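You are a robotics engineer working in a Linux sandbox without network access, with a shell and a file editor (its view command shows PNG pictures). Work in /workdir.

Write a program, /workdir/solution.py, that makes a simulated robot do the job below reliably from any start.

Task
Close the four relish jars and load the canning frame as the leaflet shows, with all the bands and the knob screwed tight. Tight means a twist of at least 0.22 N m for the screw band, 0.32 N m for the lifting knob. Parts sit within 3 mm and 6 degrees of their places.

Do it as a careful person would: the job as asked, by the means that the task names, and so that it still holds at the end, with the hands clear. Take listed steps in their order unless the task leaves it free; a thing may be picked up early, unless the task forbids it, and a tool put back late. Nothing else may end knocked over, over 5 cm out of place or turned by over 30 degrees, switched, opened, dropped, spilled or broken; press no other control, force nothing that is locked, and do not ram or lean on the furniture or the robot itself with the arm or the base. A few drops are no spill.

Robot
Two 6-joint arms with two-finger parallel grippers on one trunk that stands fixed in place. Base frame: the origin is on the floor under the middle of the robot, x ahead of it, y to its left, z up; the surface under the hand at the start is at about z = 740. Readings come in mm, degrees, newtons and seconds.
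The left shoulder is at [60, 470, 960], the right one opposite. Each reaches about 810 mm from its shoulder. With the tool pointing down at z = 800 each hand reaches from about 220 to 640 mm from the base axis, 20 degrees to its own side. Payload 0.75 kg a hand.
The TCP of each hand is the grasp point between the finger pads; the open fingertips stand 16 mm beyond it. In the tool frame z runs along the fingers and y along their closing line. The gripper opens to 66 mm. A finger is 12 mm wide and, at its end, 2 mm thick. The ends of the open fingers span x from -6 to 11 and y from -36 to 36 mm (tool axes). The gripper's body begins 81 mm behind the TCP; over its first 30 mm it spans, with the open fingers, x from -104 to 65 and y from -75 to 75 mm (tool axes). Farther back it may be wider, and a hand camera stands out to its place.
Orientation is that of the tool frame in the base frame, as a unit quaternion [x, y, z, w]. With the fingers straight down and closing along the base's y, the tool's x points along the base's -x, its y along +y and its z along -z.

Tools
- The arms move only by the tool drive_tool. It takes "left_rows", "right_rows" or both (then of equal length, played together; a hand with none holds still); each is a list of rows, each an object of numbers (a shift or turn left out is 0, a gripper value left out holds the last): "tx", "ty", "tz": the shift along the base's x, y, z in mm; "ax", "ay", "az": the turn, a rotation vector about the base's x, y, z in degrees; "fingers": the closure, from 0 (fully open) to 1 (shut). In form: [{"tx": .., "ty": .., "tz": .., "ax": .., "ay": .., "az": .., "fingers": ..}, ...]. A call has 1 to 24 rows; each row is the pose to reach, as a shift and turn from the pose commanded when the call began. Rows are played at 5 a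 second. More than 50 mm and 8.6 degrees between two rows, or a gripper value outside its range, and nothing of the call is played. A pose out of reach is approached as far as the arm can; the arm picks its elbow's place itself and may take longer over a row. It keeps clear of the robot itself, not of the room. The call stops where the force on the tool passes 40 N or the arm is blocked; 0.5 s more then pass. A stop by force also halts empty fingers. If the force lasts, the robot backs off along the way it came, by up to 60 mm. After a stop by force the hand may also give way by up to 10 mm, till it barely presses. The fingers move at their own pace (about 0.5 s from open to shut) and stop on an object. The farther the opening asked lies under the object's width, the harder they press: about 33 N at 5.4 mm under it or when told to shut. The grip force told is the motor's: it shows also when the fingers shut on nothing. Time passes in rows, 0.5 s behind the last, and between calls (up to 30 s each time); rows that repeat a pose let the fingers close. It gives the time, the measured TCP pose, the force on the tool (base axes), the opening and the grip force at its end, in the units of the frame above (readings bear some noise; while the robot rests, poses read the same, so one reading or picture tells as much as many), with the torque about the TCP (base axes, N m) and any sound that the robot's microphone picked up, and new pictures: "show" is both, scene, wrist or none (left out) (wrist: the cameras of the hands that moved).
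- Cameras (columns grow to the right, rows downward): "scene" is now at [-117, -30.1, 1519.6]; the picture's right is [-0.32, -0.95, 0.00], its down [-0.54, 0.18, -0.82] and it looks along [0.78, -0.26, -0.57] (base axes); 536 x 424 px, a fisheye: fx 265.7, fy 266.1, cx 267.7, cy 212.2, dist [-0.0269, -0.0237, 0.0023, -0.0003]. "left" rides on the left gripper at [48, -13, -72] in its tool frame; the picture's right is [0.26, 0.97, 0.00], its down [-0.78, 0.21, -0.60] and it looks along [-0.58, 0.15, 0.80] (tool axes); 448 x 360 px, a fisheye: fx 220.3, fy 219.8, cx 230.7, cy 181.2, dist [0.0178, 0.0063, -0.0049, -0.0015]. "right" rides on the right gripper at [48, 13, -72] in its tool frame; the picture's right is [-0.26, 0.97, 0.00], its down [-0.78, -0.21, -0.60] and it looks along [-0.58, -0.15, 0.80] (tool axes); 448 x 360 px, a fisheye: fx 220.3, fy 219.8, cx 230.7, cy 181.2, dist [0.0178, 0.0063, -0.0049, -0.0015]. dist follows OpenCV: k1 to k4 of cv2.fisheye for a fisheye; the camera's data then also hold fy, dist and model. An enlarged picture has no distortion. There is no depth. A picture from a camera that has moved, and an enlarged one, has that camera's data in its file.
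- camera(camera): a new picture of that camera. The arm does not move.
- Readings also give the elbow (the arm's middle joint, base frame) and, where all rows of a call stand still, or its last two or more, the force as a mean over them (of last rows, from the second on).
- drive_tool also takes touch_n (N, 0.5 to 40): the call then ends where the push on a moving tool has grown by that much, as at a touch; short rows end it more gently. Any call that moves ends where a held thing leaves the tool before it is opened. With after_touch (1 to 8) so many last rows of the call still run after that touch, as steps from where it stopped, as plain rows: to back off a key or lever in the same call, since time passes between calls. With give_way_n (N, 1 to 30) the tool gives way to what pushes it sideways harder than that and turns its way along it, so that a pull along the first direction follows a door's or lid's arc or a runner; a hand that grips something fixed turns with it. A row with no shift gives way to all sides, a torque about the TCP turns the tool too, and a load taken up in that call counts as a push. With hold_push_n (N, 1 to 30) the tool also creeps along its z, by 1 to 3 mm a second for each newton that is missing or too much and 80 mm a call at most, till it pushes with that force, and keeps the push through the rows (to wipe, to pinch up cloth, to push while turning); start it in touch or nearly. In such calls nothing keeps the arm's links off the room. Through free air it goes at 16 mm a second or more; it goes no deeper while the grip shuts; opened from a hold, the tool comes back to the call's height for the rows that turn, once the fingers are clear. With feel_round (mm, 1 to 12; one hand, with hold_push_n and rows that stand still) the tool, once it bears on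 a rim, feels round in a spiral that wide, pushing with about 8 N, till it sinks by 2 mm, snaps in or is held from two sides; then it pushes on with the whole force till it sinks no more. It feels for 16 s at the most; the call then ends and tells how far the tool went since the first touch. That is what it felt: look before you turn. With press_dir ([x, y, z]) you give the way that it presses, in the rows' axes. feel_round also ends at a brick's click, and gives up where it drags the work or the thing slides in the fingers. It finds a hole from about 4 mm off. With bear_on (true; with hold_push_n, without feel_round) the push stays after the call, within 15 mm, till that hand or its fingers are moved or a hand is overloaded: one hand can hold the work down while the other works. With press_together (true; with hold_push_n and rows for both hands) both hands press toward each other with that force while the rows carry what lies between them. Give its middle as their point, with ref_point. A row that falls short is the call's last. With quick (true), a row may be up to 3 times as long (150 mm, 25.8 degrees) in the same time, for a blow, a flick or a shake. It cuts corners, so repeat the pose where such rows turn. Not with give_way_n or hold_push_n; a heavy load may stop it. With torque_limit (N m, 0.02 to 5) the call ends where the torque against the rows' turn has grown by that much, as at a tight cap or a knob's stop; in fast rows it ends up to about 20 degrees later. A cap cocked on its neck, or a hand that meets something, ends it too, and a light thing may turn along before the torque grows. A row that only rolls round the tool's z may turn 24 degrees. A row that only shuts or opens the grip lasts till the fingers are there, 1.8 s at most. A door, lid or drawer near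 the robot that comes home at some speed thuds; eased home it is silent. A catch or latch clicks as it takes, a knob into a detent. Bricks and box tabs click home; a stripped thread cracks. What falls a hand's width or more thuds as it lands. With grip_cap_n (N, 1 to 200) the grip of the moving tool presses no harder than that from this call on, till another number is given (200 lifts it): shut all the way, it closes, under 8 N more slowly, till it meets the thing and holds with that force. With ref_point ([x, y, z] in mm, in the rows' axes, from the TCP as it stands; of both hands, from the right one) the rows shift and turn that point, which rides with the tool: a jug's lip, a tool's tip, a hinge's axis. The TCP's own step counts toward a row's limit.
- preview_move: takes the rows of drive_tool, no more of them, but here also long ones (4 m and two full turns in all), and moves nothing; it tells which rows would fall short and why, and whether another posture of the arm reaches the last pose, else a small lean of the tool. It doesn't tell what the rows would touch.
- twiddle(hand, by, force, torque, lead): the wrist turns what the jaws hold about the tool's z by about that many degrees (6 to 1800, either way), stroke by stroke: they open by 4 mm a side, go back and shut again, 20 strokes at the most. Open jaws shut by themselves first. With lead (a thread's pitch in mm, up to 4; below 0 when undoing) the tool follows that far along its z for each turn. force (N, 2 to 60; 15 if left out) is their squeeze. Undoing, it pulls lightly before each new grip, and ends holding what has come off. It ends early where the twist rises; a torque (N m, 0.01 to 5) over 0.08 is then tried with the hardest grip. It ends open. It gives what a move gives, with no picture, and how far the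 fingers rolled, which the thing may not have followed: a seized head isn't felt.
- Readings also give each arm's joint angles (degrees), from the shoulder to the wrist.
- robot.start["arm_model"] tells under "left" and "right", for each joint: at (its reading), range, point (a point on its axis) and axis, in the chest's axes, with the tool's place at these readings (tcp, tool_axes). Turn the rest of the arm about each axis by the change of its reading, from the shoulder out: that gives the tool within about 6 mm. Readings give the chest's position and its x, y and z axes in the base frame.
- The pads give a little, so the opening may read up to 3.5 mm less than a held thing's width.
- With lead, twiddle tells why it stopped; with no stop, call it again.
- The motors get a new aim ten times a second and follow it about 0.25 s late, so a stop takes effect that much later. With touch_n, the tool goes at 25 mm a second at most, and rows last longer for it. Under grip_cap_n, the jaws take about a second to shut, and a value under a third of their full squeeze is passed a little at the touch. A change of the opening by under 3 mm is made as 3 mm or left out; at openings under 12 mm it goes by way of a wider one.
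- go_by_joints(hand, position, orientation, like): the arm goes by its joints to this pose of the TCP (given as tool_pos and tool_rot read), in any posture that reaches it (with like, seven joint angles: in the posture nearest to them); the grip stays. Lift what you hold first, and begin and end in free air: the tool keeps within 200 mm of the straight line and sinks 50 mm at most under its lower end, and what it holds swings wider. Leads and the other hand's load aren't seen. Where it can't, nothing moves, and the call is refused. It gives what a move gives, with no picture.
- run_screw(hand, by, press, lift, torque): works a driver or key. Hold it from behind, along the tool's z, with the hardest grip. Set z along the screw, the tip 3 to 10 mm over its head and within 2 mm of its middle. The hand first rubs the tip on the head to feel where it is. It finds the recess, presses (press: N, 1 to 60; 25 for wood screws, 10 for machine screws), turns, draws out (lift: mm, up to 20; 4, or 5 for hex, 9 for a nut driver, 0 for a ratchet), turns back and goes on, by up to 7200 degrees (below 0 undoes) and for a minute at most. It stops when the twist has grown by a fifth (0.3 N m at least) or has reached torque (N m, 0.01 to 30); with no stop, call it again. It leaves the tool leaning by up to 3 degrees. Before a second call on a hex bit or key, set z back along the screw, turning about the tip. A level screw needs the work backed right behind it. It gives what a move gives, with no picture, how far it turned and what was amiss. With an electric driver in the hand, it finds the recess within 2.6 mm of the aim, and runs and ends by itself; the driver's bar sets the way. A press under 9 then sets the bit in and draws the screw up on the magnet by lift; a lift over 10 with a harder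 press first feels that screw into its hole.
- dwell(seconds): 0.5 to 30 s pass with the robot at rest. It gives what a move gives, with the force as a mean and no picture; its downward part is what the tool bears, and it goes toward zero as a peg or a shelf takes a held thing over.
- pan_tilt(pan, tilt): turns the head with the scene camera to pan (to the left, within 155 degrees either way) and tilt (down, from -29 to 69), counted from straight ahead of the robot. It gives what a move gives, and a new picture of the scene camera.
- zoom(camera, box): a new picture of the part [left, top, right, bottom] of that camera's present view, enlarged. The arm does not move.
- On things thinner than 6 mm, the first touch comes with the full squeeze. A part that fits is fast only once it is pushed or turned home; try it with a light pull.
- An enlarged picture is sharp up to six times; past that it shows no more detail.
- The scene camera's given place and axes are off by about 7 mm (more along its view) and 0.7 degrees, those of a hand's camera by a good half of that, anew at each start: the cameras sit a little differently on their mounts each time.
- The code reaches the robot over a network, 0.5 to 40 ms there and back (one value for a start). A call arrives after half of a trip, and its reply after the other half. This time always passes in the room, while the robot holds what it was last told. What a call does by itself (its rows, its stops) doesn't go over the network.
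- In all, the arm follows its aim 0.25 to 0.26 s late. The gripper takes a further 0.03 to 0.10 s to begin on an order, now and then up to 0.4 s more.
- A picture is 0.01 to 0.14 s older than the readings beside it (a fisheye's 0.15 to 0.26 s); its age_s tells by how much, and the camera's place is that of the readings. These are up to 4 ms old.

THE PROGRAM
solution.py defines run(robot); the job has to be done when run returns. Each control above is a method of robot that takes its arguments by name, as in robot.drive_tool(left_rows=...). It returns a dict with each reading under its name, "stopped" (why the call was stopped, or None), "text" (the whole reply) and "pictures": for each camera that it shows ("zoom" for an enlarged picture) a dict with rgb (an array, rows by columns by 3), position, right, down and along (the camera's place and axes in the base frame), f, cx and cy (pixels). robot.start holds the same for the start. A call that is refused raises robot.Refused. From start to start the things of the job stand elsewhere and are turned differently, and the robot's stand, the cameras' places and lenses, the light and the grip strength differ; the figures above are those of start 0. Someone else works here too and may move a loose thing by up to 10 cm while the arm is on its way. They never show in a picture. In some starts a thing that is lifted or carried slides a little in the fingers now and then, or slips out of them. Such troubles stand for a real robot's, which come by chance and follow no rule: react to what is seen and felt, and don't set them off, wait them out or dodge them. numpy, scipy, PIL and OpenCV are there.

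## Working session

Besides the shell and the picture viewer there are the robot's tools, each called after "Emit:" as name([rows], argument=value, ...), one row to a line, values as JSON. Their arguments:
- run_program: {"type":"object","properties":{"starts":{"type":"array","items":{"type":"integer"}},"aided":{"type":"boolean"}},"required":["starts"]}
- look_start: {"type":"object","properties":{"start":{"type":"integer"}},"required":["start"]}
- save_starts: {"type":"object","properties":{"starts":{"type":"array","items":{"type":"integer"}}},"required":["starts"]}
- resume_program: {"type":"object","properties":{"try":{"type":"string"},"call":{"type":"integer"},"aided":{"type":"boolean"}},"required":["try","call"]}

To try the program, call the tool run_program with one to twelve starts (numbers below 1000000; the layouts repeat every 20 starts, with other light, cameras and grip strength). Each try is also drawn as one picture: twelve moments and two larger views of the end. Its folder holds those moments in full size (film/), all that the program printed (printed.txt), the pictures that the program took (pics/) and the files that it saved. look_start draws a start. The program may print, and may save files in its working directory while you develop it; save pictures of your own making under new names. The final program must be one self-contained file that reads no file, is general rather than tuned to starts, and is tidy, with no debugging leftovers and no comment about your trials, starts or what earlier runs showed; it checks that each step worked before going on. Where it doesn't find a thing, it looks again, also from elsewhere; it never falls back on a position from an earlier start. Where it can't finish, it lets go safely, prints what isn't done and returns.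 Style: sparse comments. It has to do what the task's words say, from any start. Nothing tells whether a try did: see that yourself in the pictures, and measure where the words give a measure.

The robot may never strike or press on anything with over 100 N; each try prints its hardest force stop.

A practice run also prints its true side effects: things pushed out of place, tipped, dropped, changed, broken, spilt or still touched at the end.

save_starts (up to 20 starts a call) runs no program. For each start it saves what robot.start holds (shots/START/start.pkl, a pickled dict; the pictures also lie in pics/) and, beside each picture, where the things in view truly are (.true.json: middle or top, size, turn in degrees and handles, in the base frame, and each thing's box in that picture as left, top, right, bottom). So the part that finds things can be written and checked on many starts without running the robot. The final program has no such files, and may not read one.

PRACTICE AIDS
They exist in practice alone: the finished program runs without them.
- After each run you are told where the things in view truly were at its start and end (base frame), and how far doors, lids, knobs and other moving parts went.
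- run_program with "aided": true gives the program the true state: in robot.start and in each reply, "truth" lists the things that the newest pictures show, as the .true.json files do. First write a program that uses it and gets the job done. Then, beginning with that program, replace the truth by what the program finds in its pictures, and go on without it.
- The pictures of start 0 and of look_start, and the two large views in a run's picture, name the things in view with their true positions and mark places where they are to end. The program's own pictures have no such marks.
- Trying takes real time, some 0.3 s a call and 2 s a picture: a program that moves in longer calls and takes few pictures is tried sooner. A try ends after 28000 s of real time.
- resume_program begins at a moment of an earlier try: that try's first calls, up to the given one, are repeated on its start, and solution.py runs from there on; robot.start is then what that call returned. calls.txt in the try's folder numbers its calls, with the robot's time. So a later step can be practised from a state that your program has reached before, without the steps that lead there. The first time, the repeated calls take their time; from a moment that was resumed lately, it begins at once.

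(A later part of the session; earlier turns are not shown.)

Emit:
run_program(starts=[140,141,142,143,145,146,149,151,152,153,156,159], aided=true)

```text
start 140: the program ran to its end; ended at 2568 s after 1906 calls; force stops 0; side effects: none; picture: runs/079_start140/film.png
truly, at the start (base frame, mm): canning frame base middle [576.0, -3.0, 799.0], turned -94.0 degrees; jar spacer plate middle [566.0, 228.0, 765.0], turned 8.0 degrees; corn relish jar middle [646.0, 394.0, 778.0], turned 3.0 degrees; sealing ring middle [405.0, 196.0, 746.0], turned -91.0 degrees; jar lid middle [409.0, -175.0, 746.0], turned -101.0 degrees; corn relish jar middle [524.0, 381.0, 778.0], turned -29.0 degrees; sealing ring middle [401.0, 89.0, 747.0], turned -90.0 degrees; jar lid middle [419.0, -286.0, 746.0], turned -86.0 degrees; corn relish jar middle [420.0, 412.0, 778.0], turned -178.0 degrees; sealing ring middle [429.0, -4.0, 750.0], turned -94.0 degrees; jar lid middle [654.0, -450.0, 746.0], turned 117.0 degrees; corn relish jar middle [729.0, 354.0, 778.0], turned 92.0 degrees; sealing ring middle [407.0, -88.0, 746.0], turned -92.0 degrees; jar lid middle [399.0, -519.0, 746.0], turned -151.0 degrees; hold-down cross middle [618.0, -231.0, 749.0], turned -93.0 degrees; screw band middle [499.0, -150.0, 749.0], turned 108.0 degrees
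truly, at the end (base frame, mm): canning frame base middle [453.0, 290.0, 799.0], turned -96.0 degrees; jar spacer plate middle [453.0, 289.0, 771.0], turned -6.0 degrees; corn relish jar middle [489.0, 244.0, 784.0], turned 159.0 degrees; sealing ring middle [488.0, 245.0, 820.0], turned 90.0 degrees; jar lid middle [489.0, 245.0, 822.0], turned 82.0 degrees; corn relish jar middle [416.0, 335.0, 784.0], turned 111.0 degrees; sealing ring middle [416.0, 335.0, 820.0], turned 0.0 degrees; jar lid middle [416.0, 336.0, 822.0], turned 15.0 degrees; corn relish jar middle [408.0, 254.0, 784.0], turned -19.0 degrees; sealing ring middle [408.0, 254.0, 820.0], turned -43.0 degrees; sealing ring middle [498.0, 326.0, 820.0], turned 47.0 degrees; jar lid middle [498.0, 326.0, 822.0], turned 125.0 degrees; hold-down cross middle [453.0, 290.0, 839.0], turned 85.0 degrees; screw band middle [489.0, 244.0, 821.0], turned -149.0 degrees; screw band middle [416.0, 335.0, 821.0], turned 146.0 degrees; screw band middle [408.0, 254.0, 821.0], turned 130.0 degrees
92 trouble stopped in row 5 (left hand): the held thing left the tool; the commanded pose is now the measured one
485 trouble the fingers missed the ring
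576 trouble injected drop
625 trouble stopped in row 1 (left hand): the held thing left the tool; the commanded pose is now the measured one
758 trouble injected drop
1645 trouble injected drop
last knob1 real 3703

start 141: the program ran to its end; ended at 2599 s after 1927 calls; force stops 0; side effects: none; picture: runs/079_start141/film.png
truly, at the start (base frame, mm): canning frame base middle [569.0, -65.0, 799.0], turned 173.0 degrees; jar spacer plate middle [606.0, 143.0, 765.0], turned -91.0 degrees; corn relish jar middle [685.0, 301.0, 778.0], turned 83.0 degrees; sealing ring middle [453.0, 145.0, 746.0], turned -110.0 degrees; jar lid middle [406.0, -210.0, 746.0], turned 161.0 degrees; corn relish jar middle [556.0, 288.0, 778.0], turned 78.0 degrees; sealing ring middle [404.0, 22.0, 748.0], turned -88.0 degrees; jar lid middle [602.0, -497.0, 746.0], turned 77.0 degrees; corn relish jar middle [557.0, 378.0, 778.0], turned 162.0 degrees; sealing ring middle [419.0, -42.0, 750.0], turned -90.0 degrees; jar lid middle [404.0, -369.0, 746.0], turned -84.0 degrees; corn relish jar middle [461.0, 252.0, 778.0], turned 85.0 degrees; sealing ring middle [426.0, -136.0, 747.0], turned -87.0 degrees; jar lid middle [474.0, -460.0, 746.0], turned -26.0 degrees; hold-down cross middle [628.0, -252.0, 749.0], turned -96.0 degrees; screw band middle [508.0, -225.0, 749.0], turned 78.0 degrees
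truly, at the end (base frame, mm): canning frame base middle [495.0, 329.0, 799.0], turned 170.0 degrees; jar spacer plate middle [495.0, 328.0, 771.0], turned -100.0 degrees; corn relish jar middle [543.0, 362.0, 784.0], turned -94.0 degrees; sealing ring middle [462.0, 377.0, 820.0], turned 26.0 degrees; jar lid middle [462.0, 378.0, 822.0], turned 22.0 degrees; corn relish jar middle [447.0, 296.0, 784.0], turned -140.0 degrees; sealing ring middle [543.0, 362.0, 820.0], turned 17.0 degrees; jar lid middle [447.0, 295.0, 822.0], turned -78.0 degrees; corn relish jar middle [529.0, 281.0, 784.0], turned -51.0 degrees; sealing ring middle [529.0, 281.0, 820.0], turned 105.0 degrees; jar lid middle [544.0, 362.0, 822.0], turned 66.0 degrees; corn relish jar middle [462.0, 377.0, 784.0], turned -138.0 degrees; sealing ring middle [447.0, 296.0, 820.0], turned -74.0 degrees; jar lid middle [529.0, 281.0, 822.0], turned -143.0 degrees; hold-down cross middle [495.0, 329.0, 839.0], turned -10.0 degrees; screw band middle [462.0, 377.0, 821.0], turned 176.0 degrees
193 trouble injected drop
504 trouble stopped in row 22 (right hand): the held thing left the tool; the commanded pose is now the measured one
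701 trouble injected drop
745 trouble the lid had to be set down on its side
1667 trouble injected drop
last knob1 real 3763

start 142: the program ran to its end; ended at 2828 s after 2195 calls; force stops 0; side effects: none; picture: runs/079_start142/film.png
truly, at the start (base frame, mm): canning frame base middle [556.0, -20.0, 799.0], turned -95.0 degrees; jar spacer plate middle [578.0, 177.0, 765.0], turned -83.0 degrees; corn relish jar middle [726.0, 339.0, 778.0], turned 140.0 degrees; sealing ring middle [430.0, 224.0, 742.0], turned -100.0 degrees; jar lid middle [405.0, -494.0, 746.0], turned -99.0 degrees; corn relish jar middle [495.0, 443.0, 778.0], turned 149.0 degrees; sealing ring middle [425.0, 87.0, 750.0], turned -90.0 degrees; jar lid middle [526.0, -505.0, 746.0], turned 17.0 degrees; corn relish jar middle [603.0, 322.0, 778.0], turned -8.0 degrees; sealing ring middle [425.0, 9.0, 750.0], turned -90.0 degrees; jar lid middle [439.0, -377.0, 746.0], turned 67.0 degrees; corn relish jar middle [417.0, 334.0, 778.0], turned -170.0 degrees; sealing ring middle [423.0, -66.0, 750.0], turned -84.0 degrees; jar lid middle [490.0, -254.0, 746.0], turned 4.0 degrees; hold-down cross middle [630.0, -230.0, 749.0], turned -90.0 degrees; screw band middle [403.0, -171.0, 749.0], turned -19.0 degrees
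truly, at the end (base frame, mm): canning frame base middle [513.0, 404.0, 799.0], turned -94.0 degrees; jar spacer plate middle [513.0, 404.0, 771.0], turned -94.0 degrees; sealing ring middle [470.0, 366.0, 820.0], turned 62.0 degrees; jar lid middle [551.0, 360.0, 822.0], turned 179.0 degrees; corn relish jar middle [551.0, 360.0, 784.0], turned -132.0 degrees; sealing ring middle [475.0, 449.0, 820.0], turned 49.0 degrees; jar lid middle [557.0, 441.0, 822.0], turned -153.0 degrees; corn relish jar middle [470.0, 366.0, 784.0], turned 176.0 degrees; sealing ring middle [551.0, 360.0, 820.0], turned 8.0 degrees; jar lid middle [476.0, 449.0, 822.0], turned -53.0 degrees; corn relish jar middle [475.0, 449.0, 784.0], turned -26.0 degrees; sealing ring middle [557.0, 441.0, 820.0], turned 99.0 degrees; jar lid middle [469.0, 365.0, 822.0], turned -165.0 degrees; hold-down cross middle [513.0, 404.0, 839.0], turned -94.0 degrees; screw band middle [470.0, 366.0, 821.0], turned -145.0 degrees; screw band middle [475.0, 449.0, 821.0], turned -7.0 degrees
856 trouble injected drop
899 trouble there is no free spot for the band
934 trouble there is no free spot for the band
963 trouble there is no free spot for the band
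994 trouble there is no free spot for the band
1024 trouble there is no free spot for the band
last knob1 real 4345

start 143: the program ran to its end; ended at 1398 s after 989 calls; force stops 0; side effects: none; picture: runs/079_start143/film.png
truly, at the start (base frame, mm): canning frame base middle [614.0, 28.0, 799.0], turned -91.0 degrees; jar spacer plate middle [606.0, 242.0, 765.0], turned -96.0 degrees; corn relish jar middle [742.0, 272.0, 778.0], turned 84.0 degrees; sealing ring middle [422.0, 270.0, 742.0], turned -91.0 degrees; jar lid middle [412.0, -107.0, 746.0], turned -50.0 degrees; corn relish jar middle [523.0, 503.0, 778.0], turned 55.0 degrees; sealing ring middle [430.0, 163.0, 750.0], turned -91.0 degrees; jar lid middle [410.0, -211.0, 746.0], turned -44.0 degrees; corn relish jar middle [631.0, 430.0, 778.0], turned 70.0 degrees; sealing ring middle [463.0, 65.0, 742.0], turned -94.0 degrees; jar lid middle [425.0, -310.0, 746.0], turned 160.0 degrees; corn relish jar middle [428.0, 436.0, 778.0], turned -165.0 degrees; sealing ring middle [425.0, -22.0, 750.0], turned -86.0 degrees; jar lid middle [629.0, -325.0, 746.0], turned 93.0 degrees; hold-down cross middle [621.0, -144.0, 749.0], turned -89.0 degrees; screw band middle [497.0, -114.0, 749.0], turned 76.0 degrees
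truly, at the end (base frame, mm): canning frame base middle [527.0, 418.0, 799.0], turned -92.0 degrees; jar spacer plate middle [528.0, 417.0, 771.0], turned -92.0 degrees; corn relish jar middle [571.0, 458.0, 784.0], turned -161.0 degrees; sealing ring middle [568.0, 376.0, 820.0], turned -75.0 degrees; jar lid middle [568.0, 375.0, 822.0], turned -20.0 degrees; corn relish jar middle [486.0, 377.0, 784.0], turned 65.0 degrees; sealing ring middle [486.0, 377.0, 820.0], turned -17.0 degrees; jar lid middle [485.0, 377.0, 822.0], turned -13.0 degrees; corn relish jar middle [568.0, 376.0, 784.0], turned 69.0 degrees; sealing ring middle [571.0, 458.0, 820.0], turned -113.0 degrees; jar lid middle [571.0, 458.0, 822.0], turned -100.0 degrees; corn relish jar middle [487.0, 459.0, 784.0], turned -165.0 degrees; sealing ring middle [487.0, 459.0, 820.0], turned -57.0 degrees; jar lid middle [402.0, 415.0, 746.0], turned 94.0 degrees; hold-down cross middle [621.0, -144.0, 749.0], turned -89.0 degrees; screw band middle [497.0, -114.0, 749.0], turned 76.0 degrees
157 trouble stopped in row 8 (left hand): the held thing left the tool; the commanded pose is now the measured one
721 trouble the lid is not where it was
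848 trouble injected drop
907 trouble the fingers missed the lid
953 trouble the lid is out of reach
957 trouble the lid is out of reach
961 trouble the lid is out of reach
965 trouble the lid is out of reach
969 trouble the lid is out of reach
973 trouble the lid is out of reach
977 trouble the lid is out of reach
981 trouble the lid is out of reach
985 trouble the lid is out of reach
989 trouble the lid is out of reach
solution.py", line 2125, in place_lid
    self.fetch(self.candidates("lid"), seat, 4, steepest=25)
    ~~~~~~~~~~^^^^^^^^^^^^^^^^^^^^^^^^^^^^^^^^^^^^^^^^^^^^^^
  File "solution.py", line 1737, in fetch
    raise Trouble(f"the {part.kind} is out of reach")
<run_path>.Trouble: the lid is out of reach

last lid3 real 2103

start 145: the program ran to its end; ended at 1106 s after 870 calls; force stops 0; side effects: jar lid on the floor; picture: runs/079_start145/film.png
truly, at the start (base frame, mm): canning frame base middle [577.0, 134.0, 799.0], turned -98.0 degrees; jar spacer plate middle [595.0, 333.0, 765.0], turned -93.0 degrees; corn relish jar middle [641.0, 476.0, 778.0], turned 145.0 degrees; sealing ring middle [426.0, 301.0, 750.0], turned -91.0 degrees; jar lid middle [595.0, -231.0, 746.0], turned -33.0 degrees; corn relish jar middle [609.0, 600.0, 778.0], turned 152.0 degrees; sealing ring middle [427.0, 223.0, 750.0], turned -89.0 degrees; jar lid middle [411.0, -31.0, 746.0], turned -126.0 degrees; corn relish jar middle [429.0, 390.0, 778.0], turned -114.0 degrees; sealing ring middle [423.0, 158.0, 750.0], turned -93.0 degrees; jar lid middle [597.0, -331.0, 746.0], turned 40.0 degrees; corn relish jar middle [542.0, 483.0, 778.0], turned -174.0 degrees; sealing ring middle [404.0, 77.0, 748.0], turned -93.0 degrees; jar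 lid middle [412.0, -176.0, 746.0], turned 177.0 degrees; hold-down cross middle [626.0, -102.0, 749.0], turned -93.0 degrees; screw band middle [498.0, -18.0, 749.0], turned 79.0 degrees
truly, at the end (base frame, mm): canning frame base middle [523.0, 469.0, 799.0], turned -86.0 degrees; jar spacer plate middle [524.0, 468.0, 771.0], turned -86.0 degrees; corn relish jar middle [569.0, 430.0, 784.0], turned 11.0 degrees; sealing ring middle [482.0, 506.0, 820.0], turned 50.0 degrees; jar lid middle [564.0, 511.0, 822.0], turned 42.0 degrees; corn relish jar middle [563.0, 511.0, 784.0], turned 151.0 degrees; sealing ring middle [563.0, 511.0, 820.0], turned -52.0 degrees; jar lid middle [467.0, -3.0, 6.0], turned -99.0 degrees; corn relish jar middle [487.0, 424.0, 784.0], turned -99.0 degrees; sealing ring middle [569.0, 429.0, 820.0], turned 74.0 degrees; jar lid middle [570.0, 430.0, 822.0], turned 114.0 degrees; corn relish jar middle [482.0, 505.0, 784.0], turned -176.0 degrees; sealing ring middle [487.0, 425.0, 820.0], turned -166.0 degrees; jar lid middle [482.0, 506.0, 822.0], turned -123.0 degrees; hold-down cross middle [626.0, -102.0, 749.0], turned -93.0 degrees; screw band middle [498.0, -18.0, 749.0], turned 79.0 degrees
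176 trouble the jar is not where it was
550 trouble injected drop
826 trouble the lid is out of reach
830 trouble the lid is out of reach
834 trouble the lid is out of reach
838 trouble the lid is out of reach
842 trouble the lid is out of reach
846 trouble the lid is out of reach
850 trouble the lid is out of reach
854 trouble the lid is out of reach
858 trouble the lid is out of reach
862 trouble the lid is out of reach
866 trouble the lid is out of reach
870 trouble the lid is out of reach
solution.py", line 2125, in place_lid
    self.fetch(self.candidates("lid"), seat, 4, steepest=25)
    ~~~~~~~~~~^^^^^^^^^^^^^^^^^^^^^^^^^^^^^^^^^^^^^^^^^^^^^^
  File "solution.py", line 1737, in fetch
    raise Trouble(f"the {part.kind} is out of reach")
<run_path>.Trouble: the lid is out of reach

last lid3 real 1630

start 146: the program ran to its end; ended at 1344 s after 733 calls; force stops 0; side effects: none; picture: runs/079_start146/film.png
truly, at the start (base frame, mm): canning frame base middle [555.0, 20.0, 799.0], turned -90.0 degrees; jar spacer plate middle [544.0, 227.0, 765.0], turned 175.0 degrees; corn relish jar middle [636.0, 394.0, 778.0], turned -29.0 degrees; sealing ring middle [390.0, 213.0, 750.0], turned -89.0 degrees; jar lid middle [388.0, -134.0, 746.0], turned -91.0 degrees; corn relish jar middle [477.0, 398.0, 778.0], turned 1.0 degrees; sealing ring middle [375.0, 125.0, 750.0], turned -82.0 degrees; jar lid middle [362.0, -239.0, 746.0], turned -165.0 degrees; corn relish jar middle [411.0, 490.0, 778.0], turned 105.0 degrees; sealing ring middle [373.0, 51.0, 750.0], turned -86.0 degrees; jar lid middle [510.0, -285.0, 746.0], turned -144.0 degrees; corn relish jar middle [393.0, 302.0, 778.0], turned 44.0 degrees; sealing ring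 middle [370.0, -25.0, 750.0], turned -91.0 degrees; jar lid middle [401.0, -463.0, 746.0], turned -76.0 degrees; hold-down cross middle [575.0, -162.0, 749.0], turned -92.0 degrees; screw band middle [455.0, -115.0, 749.0], turned 90.0 degrees
truly, at the end (base frame, mm): canning frame base middle [504.0, 361.0, 799.0], turned -91.0 degrees; jar spacer plate middle [504.0, 361.0, 771.0], turned 179.0 degrees; corn relish jar middle [547.0, 399.0, 784.0], turned 1.0 degrees; sealing ring middle [461.0, 319.0, 820.0], turned -13.0 degrees; jar lid middle [388.0, -134.0, 746.0], turned -91.0 degrees; corn relish jar middle [463.0, 404.0, 784.0], turned -66.0 degrees; sealing ring middle [543.0, 320.0, 820.0], turned -111.0 degrees; jar lid middle [362.0, -239.0, 746.0], turned -165.0 degrees; corn relish jar middle [543.0, 320.0, 784.0], turned 100.0 degrees; sealing ring middle [578.0, 430.0, 777.0], turned 100.0 degrees; jar lid middle [510.0, -285.0, 746.0], turned -144.0 degrees; corn relish jar middle [461.0, 319.0, 784.0], turned 76.0 degrees; sealing ring middle [546.0, 399.0, 820.0], turned 3.0 degrees; jar lid middle [401.0, -463.0, 746.0], turned -76.0 degrees; hold-down cross middle [575.0, -162.0, 749.0], turned -92.0 degrees; screw band middle [455.0, -115.0, 749.0], turned 90.0 degrees
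155 trouble injected drop
483 trouble injected drop
510 trouble the ring does not lie in the fingers as it should
554 trouble the ring is not where it was
607 trouble the ring is out of reach
621 trouble the ring is out of reach
635 trouble the ring is out of reach
649 trouble the ring is out of reach
663 trouble the ring is out of reach
677 trouble the ring is out of reach
691 trouble the ring is out of reach
705 trouble the ring is out of reach
719 trouble the ring is out of reach
733 trouble the ring is out of reach
~~~~~~~~~^^
  File "solution.py", line 2048, in place_ring
    self.fetch(self.candidates("ring"), seat, 10)
    ~~~~~~~~~~^^^^^^^^^^^^^^^^^^^^^^^^^^^^^^^^^^^
  File "solution.py", line 1737, in fetch
    raise Trouble(f"the {part.kind} is out of reach")
<run_path>.Trouble: the ring is out of reach

last ring3 real 2194

start 149: the program ran to its end; ended at 2970 s after 2177 calls; force stops 0; side effects: none; picture: runs/079_start149/film.png
truly, at the start (base frame, mm): canning frame base middle [584.0, -16.0, 799.0], turned -95.0 degrees; jar spacer plate middle [607.0, 175.0, 765.0], turned -89.0 degrees; corn relish jar middle [701.0, 411.0, 778.0], turned -49.0 degrees; sealing ring middle [442.0, 209.0, 746.0], turned -91.0 degrees; jar lid middle [430.0, -381.0, 746.0], turned -112.0 degrees; corn relish jar middle [460.0, 327.0, 778.0], turned -12.0 degrees; sealing ring middle [447.0, 82.0, 748.0], turned -92.0 degrees; jar lid middle [413.0, -300.0, 746.0], turned 52.0 degrees; corn relish jar middle [471.0, 440.0, 778.0], turned -162.0 degrees; sealing ring middle [424.0, 15.0, 750.0], turned -85.0 degrees; jar lid middle [718.0, -506.0, 746.0], turned 117.0 degrees; corn relish jar middle [585.0, 425.0, 778.0], turned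 -91.0 degrees; sealing ring middle [425.0, -52.0, 750.0], turned -93.0 degrees; jar lid middle [598.0, -494.0, 746.0], turned 34.0 degrees; hold-down cross middle [631.0, -220.0, 749.0], turned -91.0 degrees; screw band middle [414.0, -168.0, 749.0], turned 52.0 degrees
truly, at the end (base frame, mm): canning frame base middle [476.0, 285.0, 799.0], turned -98.0 degrees; jar spacer plate middle [476.0, 285.0, 777.0], turned -97.0 degrees; sealing ring middle [442.0, 331.0, 820.0], turned 130.0 degrees; jar lid middle [430.0, 248.0, 822.0], turned 73.0 degrees; corn relish jar middle [441.0, 331.0, 784.0], turned 128.0 degrees; sealing ring middle [430.0, 248.0, 820.0], turned 16.0 degrees; jar lid middle [442.0, 331.0, 822.0], turned -129.0 degrees; corn relish jar middle [430.0, 248.0, 784.0], turned 2.0 degrees; sealing ring middle [511.0, 240.0, 820.0], turned -119.0 degrees; corn relish jar middle [511.0, 239.0, 784.0], turned -134.0 degrees; sealing ring middle [521.0, 320.0, 820.0], turned -29.0 degrees; jar lid middle [511.0, 240.0, 822.0], turned 50.0 degrees; hold-down cross middle [476.0, 285.0, 839.0], turned -97.0 degrees; screw band middle [441.0, 331.0, 821.0], turned 107.0 degrees; screw band middle [430.0, 248.0, 821.0], turned -148.0 degrees; screw band middle [522.0, 319.0, 821.0], turned 112.0 degrees
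316 trouble injected drop
529 trouble injected drop
579 trouble the ring is not where it was
608 trouble injected drop
633 trouble the ring does not lie in the fingers as it should
930 trouble injected drop
968 trouble the lid had to be set down on its side
1817 trouble the cross is not where it was
1887 trouble injected drop
1912 trouble the fingers met something above the cross
last knob1 real 4114

start 151: the program ran to its end; ended at 3057 s after 2038 calls; force stops 0; side effects: none; picture: runs/079_start151/film.png
truly, at the start (base frame, mm): canning frame base middle [497.0, -33.0, 799.0], turned -91.0 degrees; jar spacer plate middle [494.0, 204.0, 765.0], turned -98.0 degrees; corn relish jar middle [599.0, 362.0, 778.0], turned 7.0 degrees; sealing ring middle [345.0, 191.0, 746.0], turned -85.0 degrees; jar lid middle [351.0, -257.0, 746.0], turned 1.0 degrees; corn relish jar middle [512.0, 387.0, 778.0], turned 40.0 degrees; sealing ring middle [305.0, 79.0, 748.0], turned -85.0 degrees; jar lid middle [308.0, -166.0, 746.0], turned 59.0 degrees; corn relish jar middle [349.0, 320.0, 778.0], turned 98.0 degrees; sealing ring middle [325.0, 2.0, 750.0], turned -92.0 degrees; jar lid middle [326.0, -511.0, 746.0], turned -37.0 degrees; corn relish jar middle [372.0, 407.0, 778.0], turned -90.0 degrees; sealing ring middle [302.0, -80.0, 747.0], turned -92.0 degrees; jar lid middle [540.0, -451.0, 746.0], turned -59.0 degrees; hold-down cross middle [530.0, -230.0, 749.0], turned -90.0 degrees; screw band middle [309.0, -384.0, 749.0], turned 157.0 degrees
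truly, at the end (base frame, mm): canning frame base middle [495.0, 295.0, 799.0], turned -88.0 degrees; jar spacer plate middle [495.0, 295.0, 771.0], turned -88.0 degrees; corn relish jar middle [534.0, 337.0, 784.0], turned -87.0 degrees; sealing ring middle [452.0, 335.0, 820.0], turned -161.0 degrees; jar lid middle [454.0, 254.0, 822.0], turned 47.0 degrees; corn relish jar middle [536.0, 256.0, 784.0], turned -169.0 degrees; sealing ring middle [454.0, 254.0, 820.0], turned 76.0 degrees; jar lid middle [452.0, 335.0, 822.0], turned -119.0 degrees; corn relish jar middle [452.0, 334.0, 784.0], turned -105.0 degrees; jar lid middle [536.0, 256.0, 822.0], turned 159.0 degrees; corn relish jar middle [454.0, 253.0, 784.0], turned 100.0 degrees; jar lid middle [534.0, 337.0, 822.0], turned 163.0 degrees; hold-down cross middle [514.0, 96.0, 749.0], turned 80.0 degrees; screw band middle [534.0, 337.0, 821.0], turned -108.0 degrees; screw band middle [454.0, 253.0, 821.0], turned -78.0 degrees; screw band middle [452.0, 334.0, 821.0], turned -178.0 degrees
217 trouble the jar is not where it was
352 trouble injected drop
382 trouble injected drop
461 trouble the fingers missed the ring
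757 trouble injected drop
810 trouble the lid had to be set down on its side
1537 trouble injected drop
1765 trouble injected drop
1804 trouble the fingers missed the cross
1829 trouble the fingers missed the cross
1855 trouble the fingers missed the cross
1880 trouble the fingers missed the cross
1906 trouble the fingers missed the cross
1931 trouble the fingers missed the cross
1960 trouble the fingers missed the cross
1989 trouble the fingers missed the cross
2014 trouble the fingers missed the cross
2038 trouble the fingers missed the cross
last band4 real 4328

start 152: the program ran to its end; ended at 1814 s after 1460 calls; force stops 0; side effects: none; picture: runs/079_start152/film.png
truly, at the start (base frame, mm): canning frame base middle [492.0, -42.0, 799.0], turned -93.0 degrees; jar spacer plate middle [502.0, 187.0, 765.0], turned -88.0 degrees; corn relish jar middle [562.0, 329.0, 778.0], turned 175.0 degrees; sealing ring middle [361.0, 185.0, 746.0], turned -116.0 degrees; jar lid middle [333.0, -177.0, 746.0], turned 1.0 degrees; corn relish jar middle [454.0, 447.0, 778.0], turned -49.0 degrees; sealing ring middle [320.0, 98.0, 750.0], turned -87.0 degrees; jar lid middle [287.0, -306.0, 746.0], turned -123.0 degrees; corn relish jar middle [312.0, 342.0, 778.0], turned -8.0 degrees; sealing ring middle [325.0, 9.0, 750.0], turned -90.0 degrees; jar lid middle [379.0, -378.0, 746.0], turned -6.0 degrees; corn relish jar middle [453.0, 338.0, 778.0], turned 142.0 degrees; sealing ring middle [332.0, -96.0, 747.0], turned -86.0 degrees; jar lid middle [329.0, -459.0, 746.0], turned -23.0 degrees; hold-down cross middle [530.0, -230.0, 749.0], turned -90.0 degrees; screw band middle [413.0, -201.0, 749.0], turned 75.0 degrees
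truly, at the end (base frame, mm): canning frame base middle [494.0, 319.0, 799.0], turned -105.0 degrees; jar spacer plate middle [494.0, 318.0, 771.0], turned -105.0 degrees; corn relish jar middle [546.0, 348.0, 784.0], turned -139.0 degrees; sealing ring middle [465.0, 369.0, 820.0], turned 28.0 degrees; jar lid middle [465.0, 370.0, 822.0], turned 161.0 degrees; corn relish jar middle [524.0, 267.0, 784.0], turned 31.0 degrees; sealing ring middle [444.0, 291.0, 820.0], turned 120.0 degrees; jar lid middle [444.0, 291.0, 822.0], turned 38.0 degrees; corn relish jar middle [444.0, 291.0, 784.0], turned 168.0 degrees; jar lid middle [524.0, 267.0, 822.0], turned -164.0 degrees; corn relish jar middle [465.0, 369.0, 784.0], turned -100.0 degrees; jar lid middle [546.0, 348.0, 822.0], turned 21.0 degrees; hold-down cross middle [530.0, -230.0, 749.0], turned -90.0 degrees; screw band middle [465.0, 369.0, 821.0], turned 145.0 degrees; screw band middle [444.0, 291.0, 821.0], turned -55.0 degrees; screw band middle [524.0, 267.0, 821.0], turned -47.0 degrees
416 trouble injected drop
1399 trouble injected drop
1413 trouble the band is out of reach
1420 trouble the band is out of reach
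1424 trouble the band is out of reach
1428 trouble the band is out of reach
1432 trouble the band is out of reach
1436 trouble the band is out of reach
1440 trouble the band is out of reach
1444 trouble the band is out of reach
1448 trouble the band is out of reach
1452 trouble the band is out of reach
1456 trouble the band is out of reach
1460 trouble the band is out of reach
tion.py", line 2182, in place_band
    self.fetch(self.candidates("band"), seat, 6, steepest=25)
    ~~~~~~~~~~^^^^^^^^^^^^^^^^^^^^^^^^^^^^^^^^^^^^^^^^^^^^^^^
  File "solution.py", line 1737, in fetch
    raise Trouble(f"the {part.kind} is out of reach")
<run_path>.Trouble: the band is out of reach

last band3 real 2567

start 153: the program ran to its end; ended at 2472 s after 1913 calls; force stops 0; side effects: none; picture: runs/079_start153/film.png
truly, at the start (base frame, mm): canning frame base middle [563.0, -12.0, 799.0], turned -92.0 degrees; jar spacer plate middle [557.0, 235.0, 765.0], turned -79.0 degrees; corn relish jar middle [588.0, 433.0, 778.0], turned -67.0 degrees; sealing ring middle [416.0, 204.0, 742.0], turned -91.0 degrees; jar lid middle [326.0, -100.0, 746.0], turned -68.0 degrees; corn relish jar middle [679.0, 490.0, 778.0], turned -105.0 degrees; sealing ring middle [375.0, 137.0, 750.0], turned -90.0 degrees; jar lid middle [382.0, -179.0, 746.0], turned -73.0 degrees; corn relish jar middle [367.0, 491.0, 778.0], turned 114.0 degrees; sealing ring middle [375.0, 55.0, 750.0], turned -93.0 degrees; jar lid middle [424.0, -95.0, 746.0], turned -23.0 degrees; corn relish jar middle [363.0, 295.0, 778.0], turned 179.0 degrees; sealing ring middle [352.0, -27.0, 748.0], turned -97.0 degrees; jar lid middle [421.0, -451.0, 746.0], turned -51.0 degrees; hold-down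 cross middle [580.0, -180.0, 749.0], turned -90.0 degrees; screw band middle [590.0, -350.0, 749.0], turned -80.0 degrees
truly, at the end (base frame, mm): canning frame base middle [520.0, 412.0, 799.0], turned -95.0 degrees; jar spacer plate middle [520.0, 412.0, 771.0], turned -95.0 degrees; corn relish jar middle [557.0, 367.0, 784.0], turned 5.0 degrees; sealing ring middle [475.0, 373.0, 820.0], turned -176.0 degrees; sealing ring middle [557.0, 367.0, 820.0], turned 27.0 degrees; jar lid middle [482.0, 455.0, 822.0], turned 130.0 degrees; corn relish jar middle [482.0, 455.0, 784.0], turned -99.0 degrees; sealing ring middle [482.0, 455.0, 820.0], turned 69.0 degrees; jar lid middle [474.0, 373.0, 822.0], turned -52.0 degrees; corn relish jar middle [475.0, 373.0, 784.0], turned -4.0 degrees; jar lid middle [564.0, 449.0, 822.0], turned 178.0 degrees; hold-down cross middle [520.0, 412.0, 839.0], turned -4.0 degrees; screw band middle [482.0, 455.0, 821.0], turned 43.0 degrees; screw band middle [475.0, 373.0, 821.0], turned -97.0 degrees; screw band middle [557.0, 367.0, 821.0], turned 143.0 degrees; screw band middle [564.0, 449.0, 821.0], turned 20.0 degrees
375 trouble injected drop
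423 trouble injected drop
451 trouble the ring does not lie in the fingers as it should
481 trouble the ring does not lie in the fingers as it should
633 trouble the ring is not where it was
735 trouble injected drop
1646 trouble injected drop
last knob1 real 3623

start 156: the program ran to its end; ended at 2715 s after 2039 calls; force stops 0; side effects: none; picture: runs/079_start156/film.png
truly, at the start (base frame, mm): canning frame base middle [516.0, -1.0, 799.0], turned 89.0 degrees; jar spacer plate middle [562.0, 185.0, 765.0], turned -90.0 degrees; corn relish jar middle [591.0, 322.0, 778.0], turned -99.0 degrees; sealing ring middle [385.0, 212.0, 746.0], turned -98.0 degrees; jar lid middle [445.0, -133.0, 746.0], turned 161.0 degrees; corn relish jar middle [660.0, 447.0, 778.0], turned -143.0 degrees; sealing ring middle [375.0, 87.0, 750.0], turned -90.0 degrees; jar lid middle [474.0, -507.0, 746.0], turned -73.0 degrees; corn relish jar middle [503.0, 421.0, 778.0], turned 153.0 degrees; sealing ring middle [354.0, 17.0, 748.0], turned -93.0 degrees; jar lid middle [358.0, -341.0, 746.0], turned -102.0 degrees; corn relish jar middle [414.0, 326.0, 778.0], turned -133.0 degrees; sealing ring middle [373.0, -66.0, 750.0], turned -95.0 degrees; jar lid middle [345.0, -261.0, 746.0], turned -175.0 degrees; hold-down cross middle [580.0, -230.0, 749.0], turned -90.0 degrees; screw band middle [353.0, -155.0, 749.0], turned 112.0 degrees
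truly, at the end (base frame, mm): canning frame base middle [486.0, 402.0, 799.0], turned 89.0 degrees; jar spacer plate middle [485.0, 403.0, 771.0], turned -91.0 degrees; corn relish jar middle [443.0, 362.0, 784.0], turned 69.0 degrees; sealing ring middle [525.0, 362.0, 820.0], turned 113.0 degrees; jar lid middle [526.0, 362.0, 822.0], turned -45.0 degrees; corn relish jar middle [528.0, 442.0, 784.0], turned 121.0 degrees; sealing ring middle [443.0, 362.0, 820.0], turned 29.0 degrees; jar lid middle [445.0, 444.0, 822.0], turned 124.0 degrees; corn relish jar middle [525.0, 362.0, 784.0], turned -63.0 degrees; jar lid middle [528.0, 443.0, 822.0], turned 18.0 degrees; corn relish jar middle [445.0, 444.0, 784.0], turned 67.0 degrees; sealing ring middle [445.0, 444.0, 820.0], turned 144.0 degrees; jar lid middle [443.0, 362.0, 822.0], turned -27.0 degrees; hold-down cross middle [485.0, 403.0, 839.0], turned -1.0 degrees; screw band middle [525.0, 362.0, 821.0], turned -164.0 degrees; screw band middle [445.0, 444.0, 821.0], turned -157.0 degrees
158 trouble injected drop
215 trouble the jar had to be set down on its side
891 trouble injected drop
948 trouble the lid had to be set down on its side
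1762 trouble stopped in row 5 (left hand): the held thing left the tool; the commanded pose is now the measured one
1787 trouble injected drop
last knob1 real 3906

start 159: the program ran to its end; ended at 2566 s after 1979 calls; force stops 2, the hardest at 40 N; side effects: none; picture: runs/079_start159/film.png
truly, at the start (base frame, mm): canning frame base middle [510.0, 23.0, 799.0], turned -94.0 degrees; jar spacer plate middle [549.0, 231.0, 765.0], turned -96.0 degrees; corn relish jar middle [508.0, 490.0, 778.0], turned -171.0 degrees; sealing ring middle [349.0, 259.0, 746.0], turned -76.0 degrees; jar lid middle [375.0, -102.0, 746.0], turned 2.0 degrees; corn relish jar middle [620.0, 440.0, 778.0], turned -118.0 degrees; sealing ring middle [379.0, 160.0, 750.0], turned -94.0 degrees; jar lid middle [373.0, -205.0, 746.0], turned -78.0 degrees; corn relish jar middle [525.0, 379.0, 778.0], turned 31.0 degrees; sealing ring middle [372.0, 65.0, 750.0], turned -87.0 degrees; jar lid middle [446.0, -203.0, 746.0], turned -90.0 degrees; corn relish jar middle [432.0, 377.0, 778.0], turned -97.0 degrees; sealing ring middle [375.0, -2.0, 750.0], turned -85.0 degrees; jar lid middle [362.0, -412.0, 746.0], turned -67.0 degrees; hold-down cross middle [567.0, -171.0, 749.0], turned -88.0 degrees; screw band middle [447.0, -122.0, 749.0], turned 83.0 degrees
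truly, at the end (base frame, mm): canning frame base middle [507.0, 355.0, 799.0], turned -99.0 degrees; jar spacer plate middle [507.0, 355.0, 771.0], turned -99.0 degrees; corn relish jar middle [541.0, 309.0, 784.0], turned -28.0 degrees; sealing ring middle [541.0, 309.0, 820.0], turned 93.0 degrees; jar lid middle [541.0, 308.0, 822.0], turned -160.0 degrees; corn relish jar middle [555.0, 389.0, 784.0], turned 84.0 degrees; sealing ring middle [472.0, 403.0, 820.0], turned 38.0 degrees; jar lid middle [460.0, 321.0, 822.0], turned 95.0 degrees; corn relish jar middle [460.0, 321.0, 784.0], turned -162.0 degrees; sealing ring middle [460.0, 322.0, 820.0], turned 146.0 degrees; jar lid middle [472.0, 403.0, 822.0], turned 26.0 degrees; corn relish jar middle [472.0, 402.0, 784.0], turned -3.0 degrees; sealing ring middle [554.0, 389.0, 820.0], turned 22.0 degrees; jar lid middle [555.0, 389.0, 822.0], turned 155.0 degrees; hold-down cross middle [508.0, 355.0, 839.0], turned -9.0 degrees; screw band middle [541.0, 309.0, 821.0], turned 157.0 degrees
158 trouble injected drop
358 trouble stopped in row 1 (left hand): the force on the tool passed its limit at 40 N (the readings are from after the stop); the commanded pose is now the measured one
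418 trouble injected drop
446 trouble the ring does not lie in the fingers as it should
482 trouble the ring does not lie in the fingers as it should
747 trouble injected drop
821 trouble stopped in row 3 (right hand): the held thing left the tool; the commanded pose is now the measured one
850 trouble stopped in row 11 (left hand): the held thing left the tool; the commanded pose is now the measured one
1686 trouble injected drop
last knob1 real 3785
```

```bash
cd /workdir && ls && wc -l src/*.py && ls runs | tail -15
```

```text
__pycache__
allmock.sh
dbg.py
dev
ed.py
final.py
last.sh
lg.sh
mk.sh
pic.py
pics
runs
shots
solution.py
src
start0
tmp
tr.py
   125 src/a_geom.py
   228 src/b_shapes.py
   331 src/c_vision.py
   295 src/d_arm.py
   342 src/e_bench.py
   501 src/f_handle.py
   591 src/g_job.py
  2413 total
076_start138
077_start122
078_start128
079_start140
079_start141
079_start142
079_start143
079_start145
079_start146
079_start149
079_start151
079_start152
079_start153
079_start156
079_start159
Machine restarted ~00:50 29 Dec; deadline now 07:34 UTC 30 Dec
Knob: catch at underside z115.4 (118.6 on tip), ~1760deg to seat, grip holds >0.63Nm; eccentric grip drags frame (059 ck s4 1740, end 1744)
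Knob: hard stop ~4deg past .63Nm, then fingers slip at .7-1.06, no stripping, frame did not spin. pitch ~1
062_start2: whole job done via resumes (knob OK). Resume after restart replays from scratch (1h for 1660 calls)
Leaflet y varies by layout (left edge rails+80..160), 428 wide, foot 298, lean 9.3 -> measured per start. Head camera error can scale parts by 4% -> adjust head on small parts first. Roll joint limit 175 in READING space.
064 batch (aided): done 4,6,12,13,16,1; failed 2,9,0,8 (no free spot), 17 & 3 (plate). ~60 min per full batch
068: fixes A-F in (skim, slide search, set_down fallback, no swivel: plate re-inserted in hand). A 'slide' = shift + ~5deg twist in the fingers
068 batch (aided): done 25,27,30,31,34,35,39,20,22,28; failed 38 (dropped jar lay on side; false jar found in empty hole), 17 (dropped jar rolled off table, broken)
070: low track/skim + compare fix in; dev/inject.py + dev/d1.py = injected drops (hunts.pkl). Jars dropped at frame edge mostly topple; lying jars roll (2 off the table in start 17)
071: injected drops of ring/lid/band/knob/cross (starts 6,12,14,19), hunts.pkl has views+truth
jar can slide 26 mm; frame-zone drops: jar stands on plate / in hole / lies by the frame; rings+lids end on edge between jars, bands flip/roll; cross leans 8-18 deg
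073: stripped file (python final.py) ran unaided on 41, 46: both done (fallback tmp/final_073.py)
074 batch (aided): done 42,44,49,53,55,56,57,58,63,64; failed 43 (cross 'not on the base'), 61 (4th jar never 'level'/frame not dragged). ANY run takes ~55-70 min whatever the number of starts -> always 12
```

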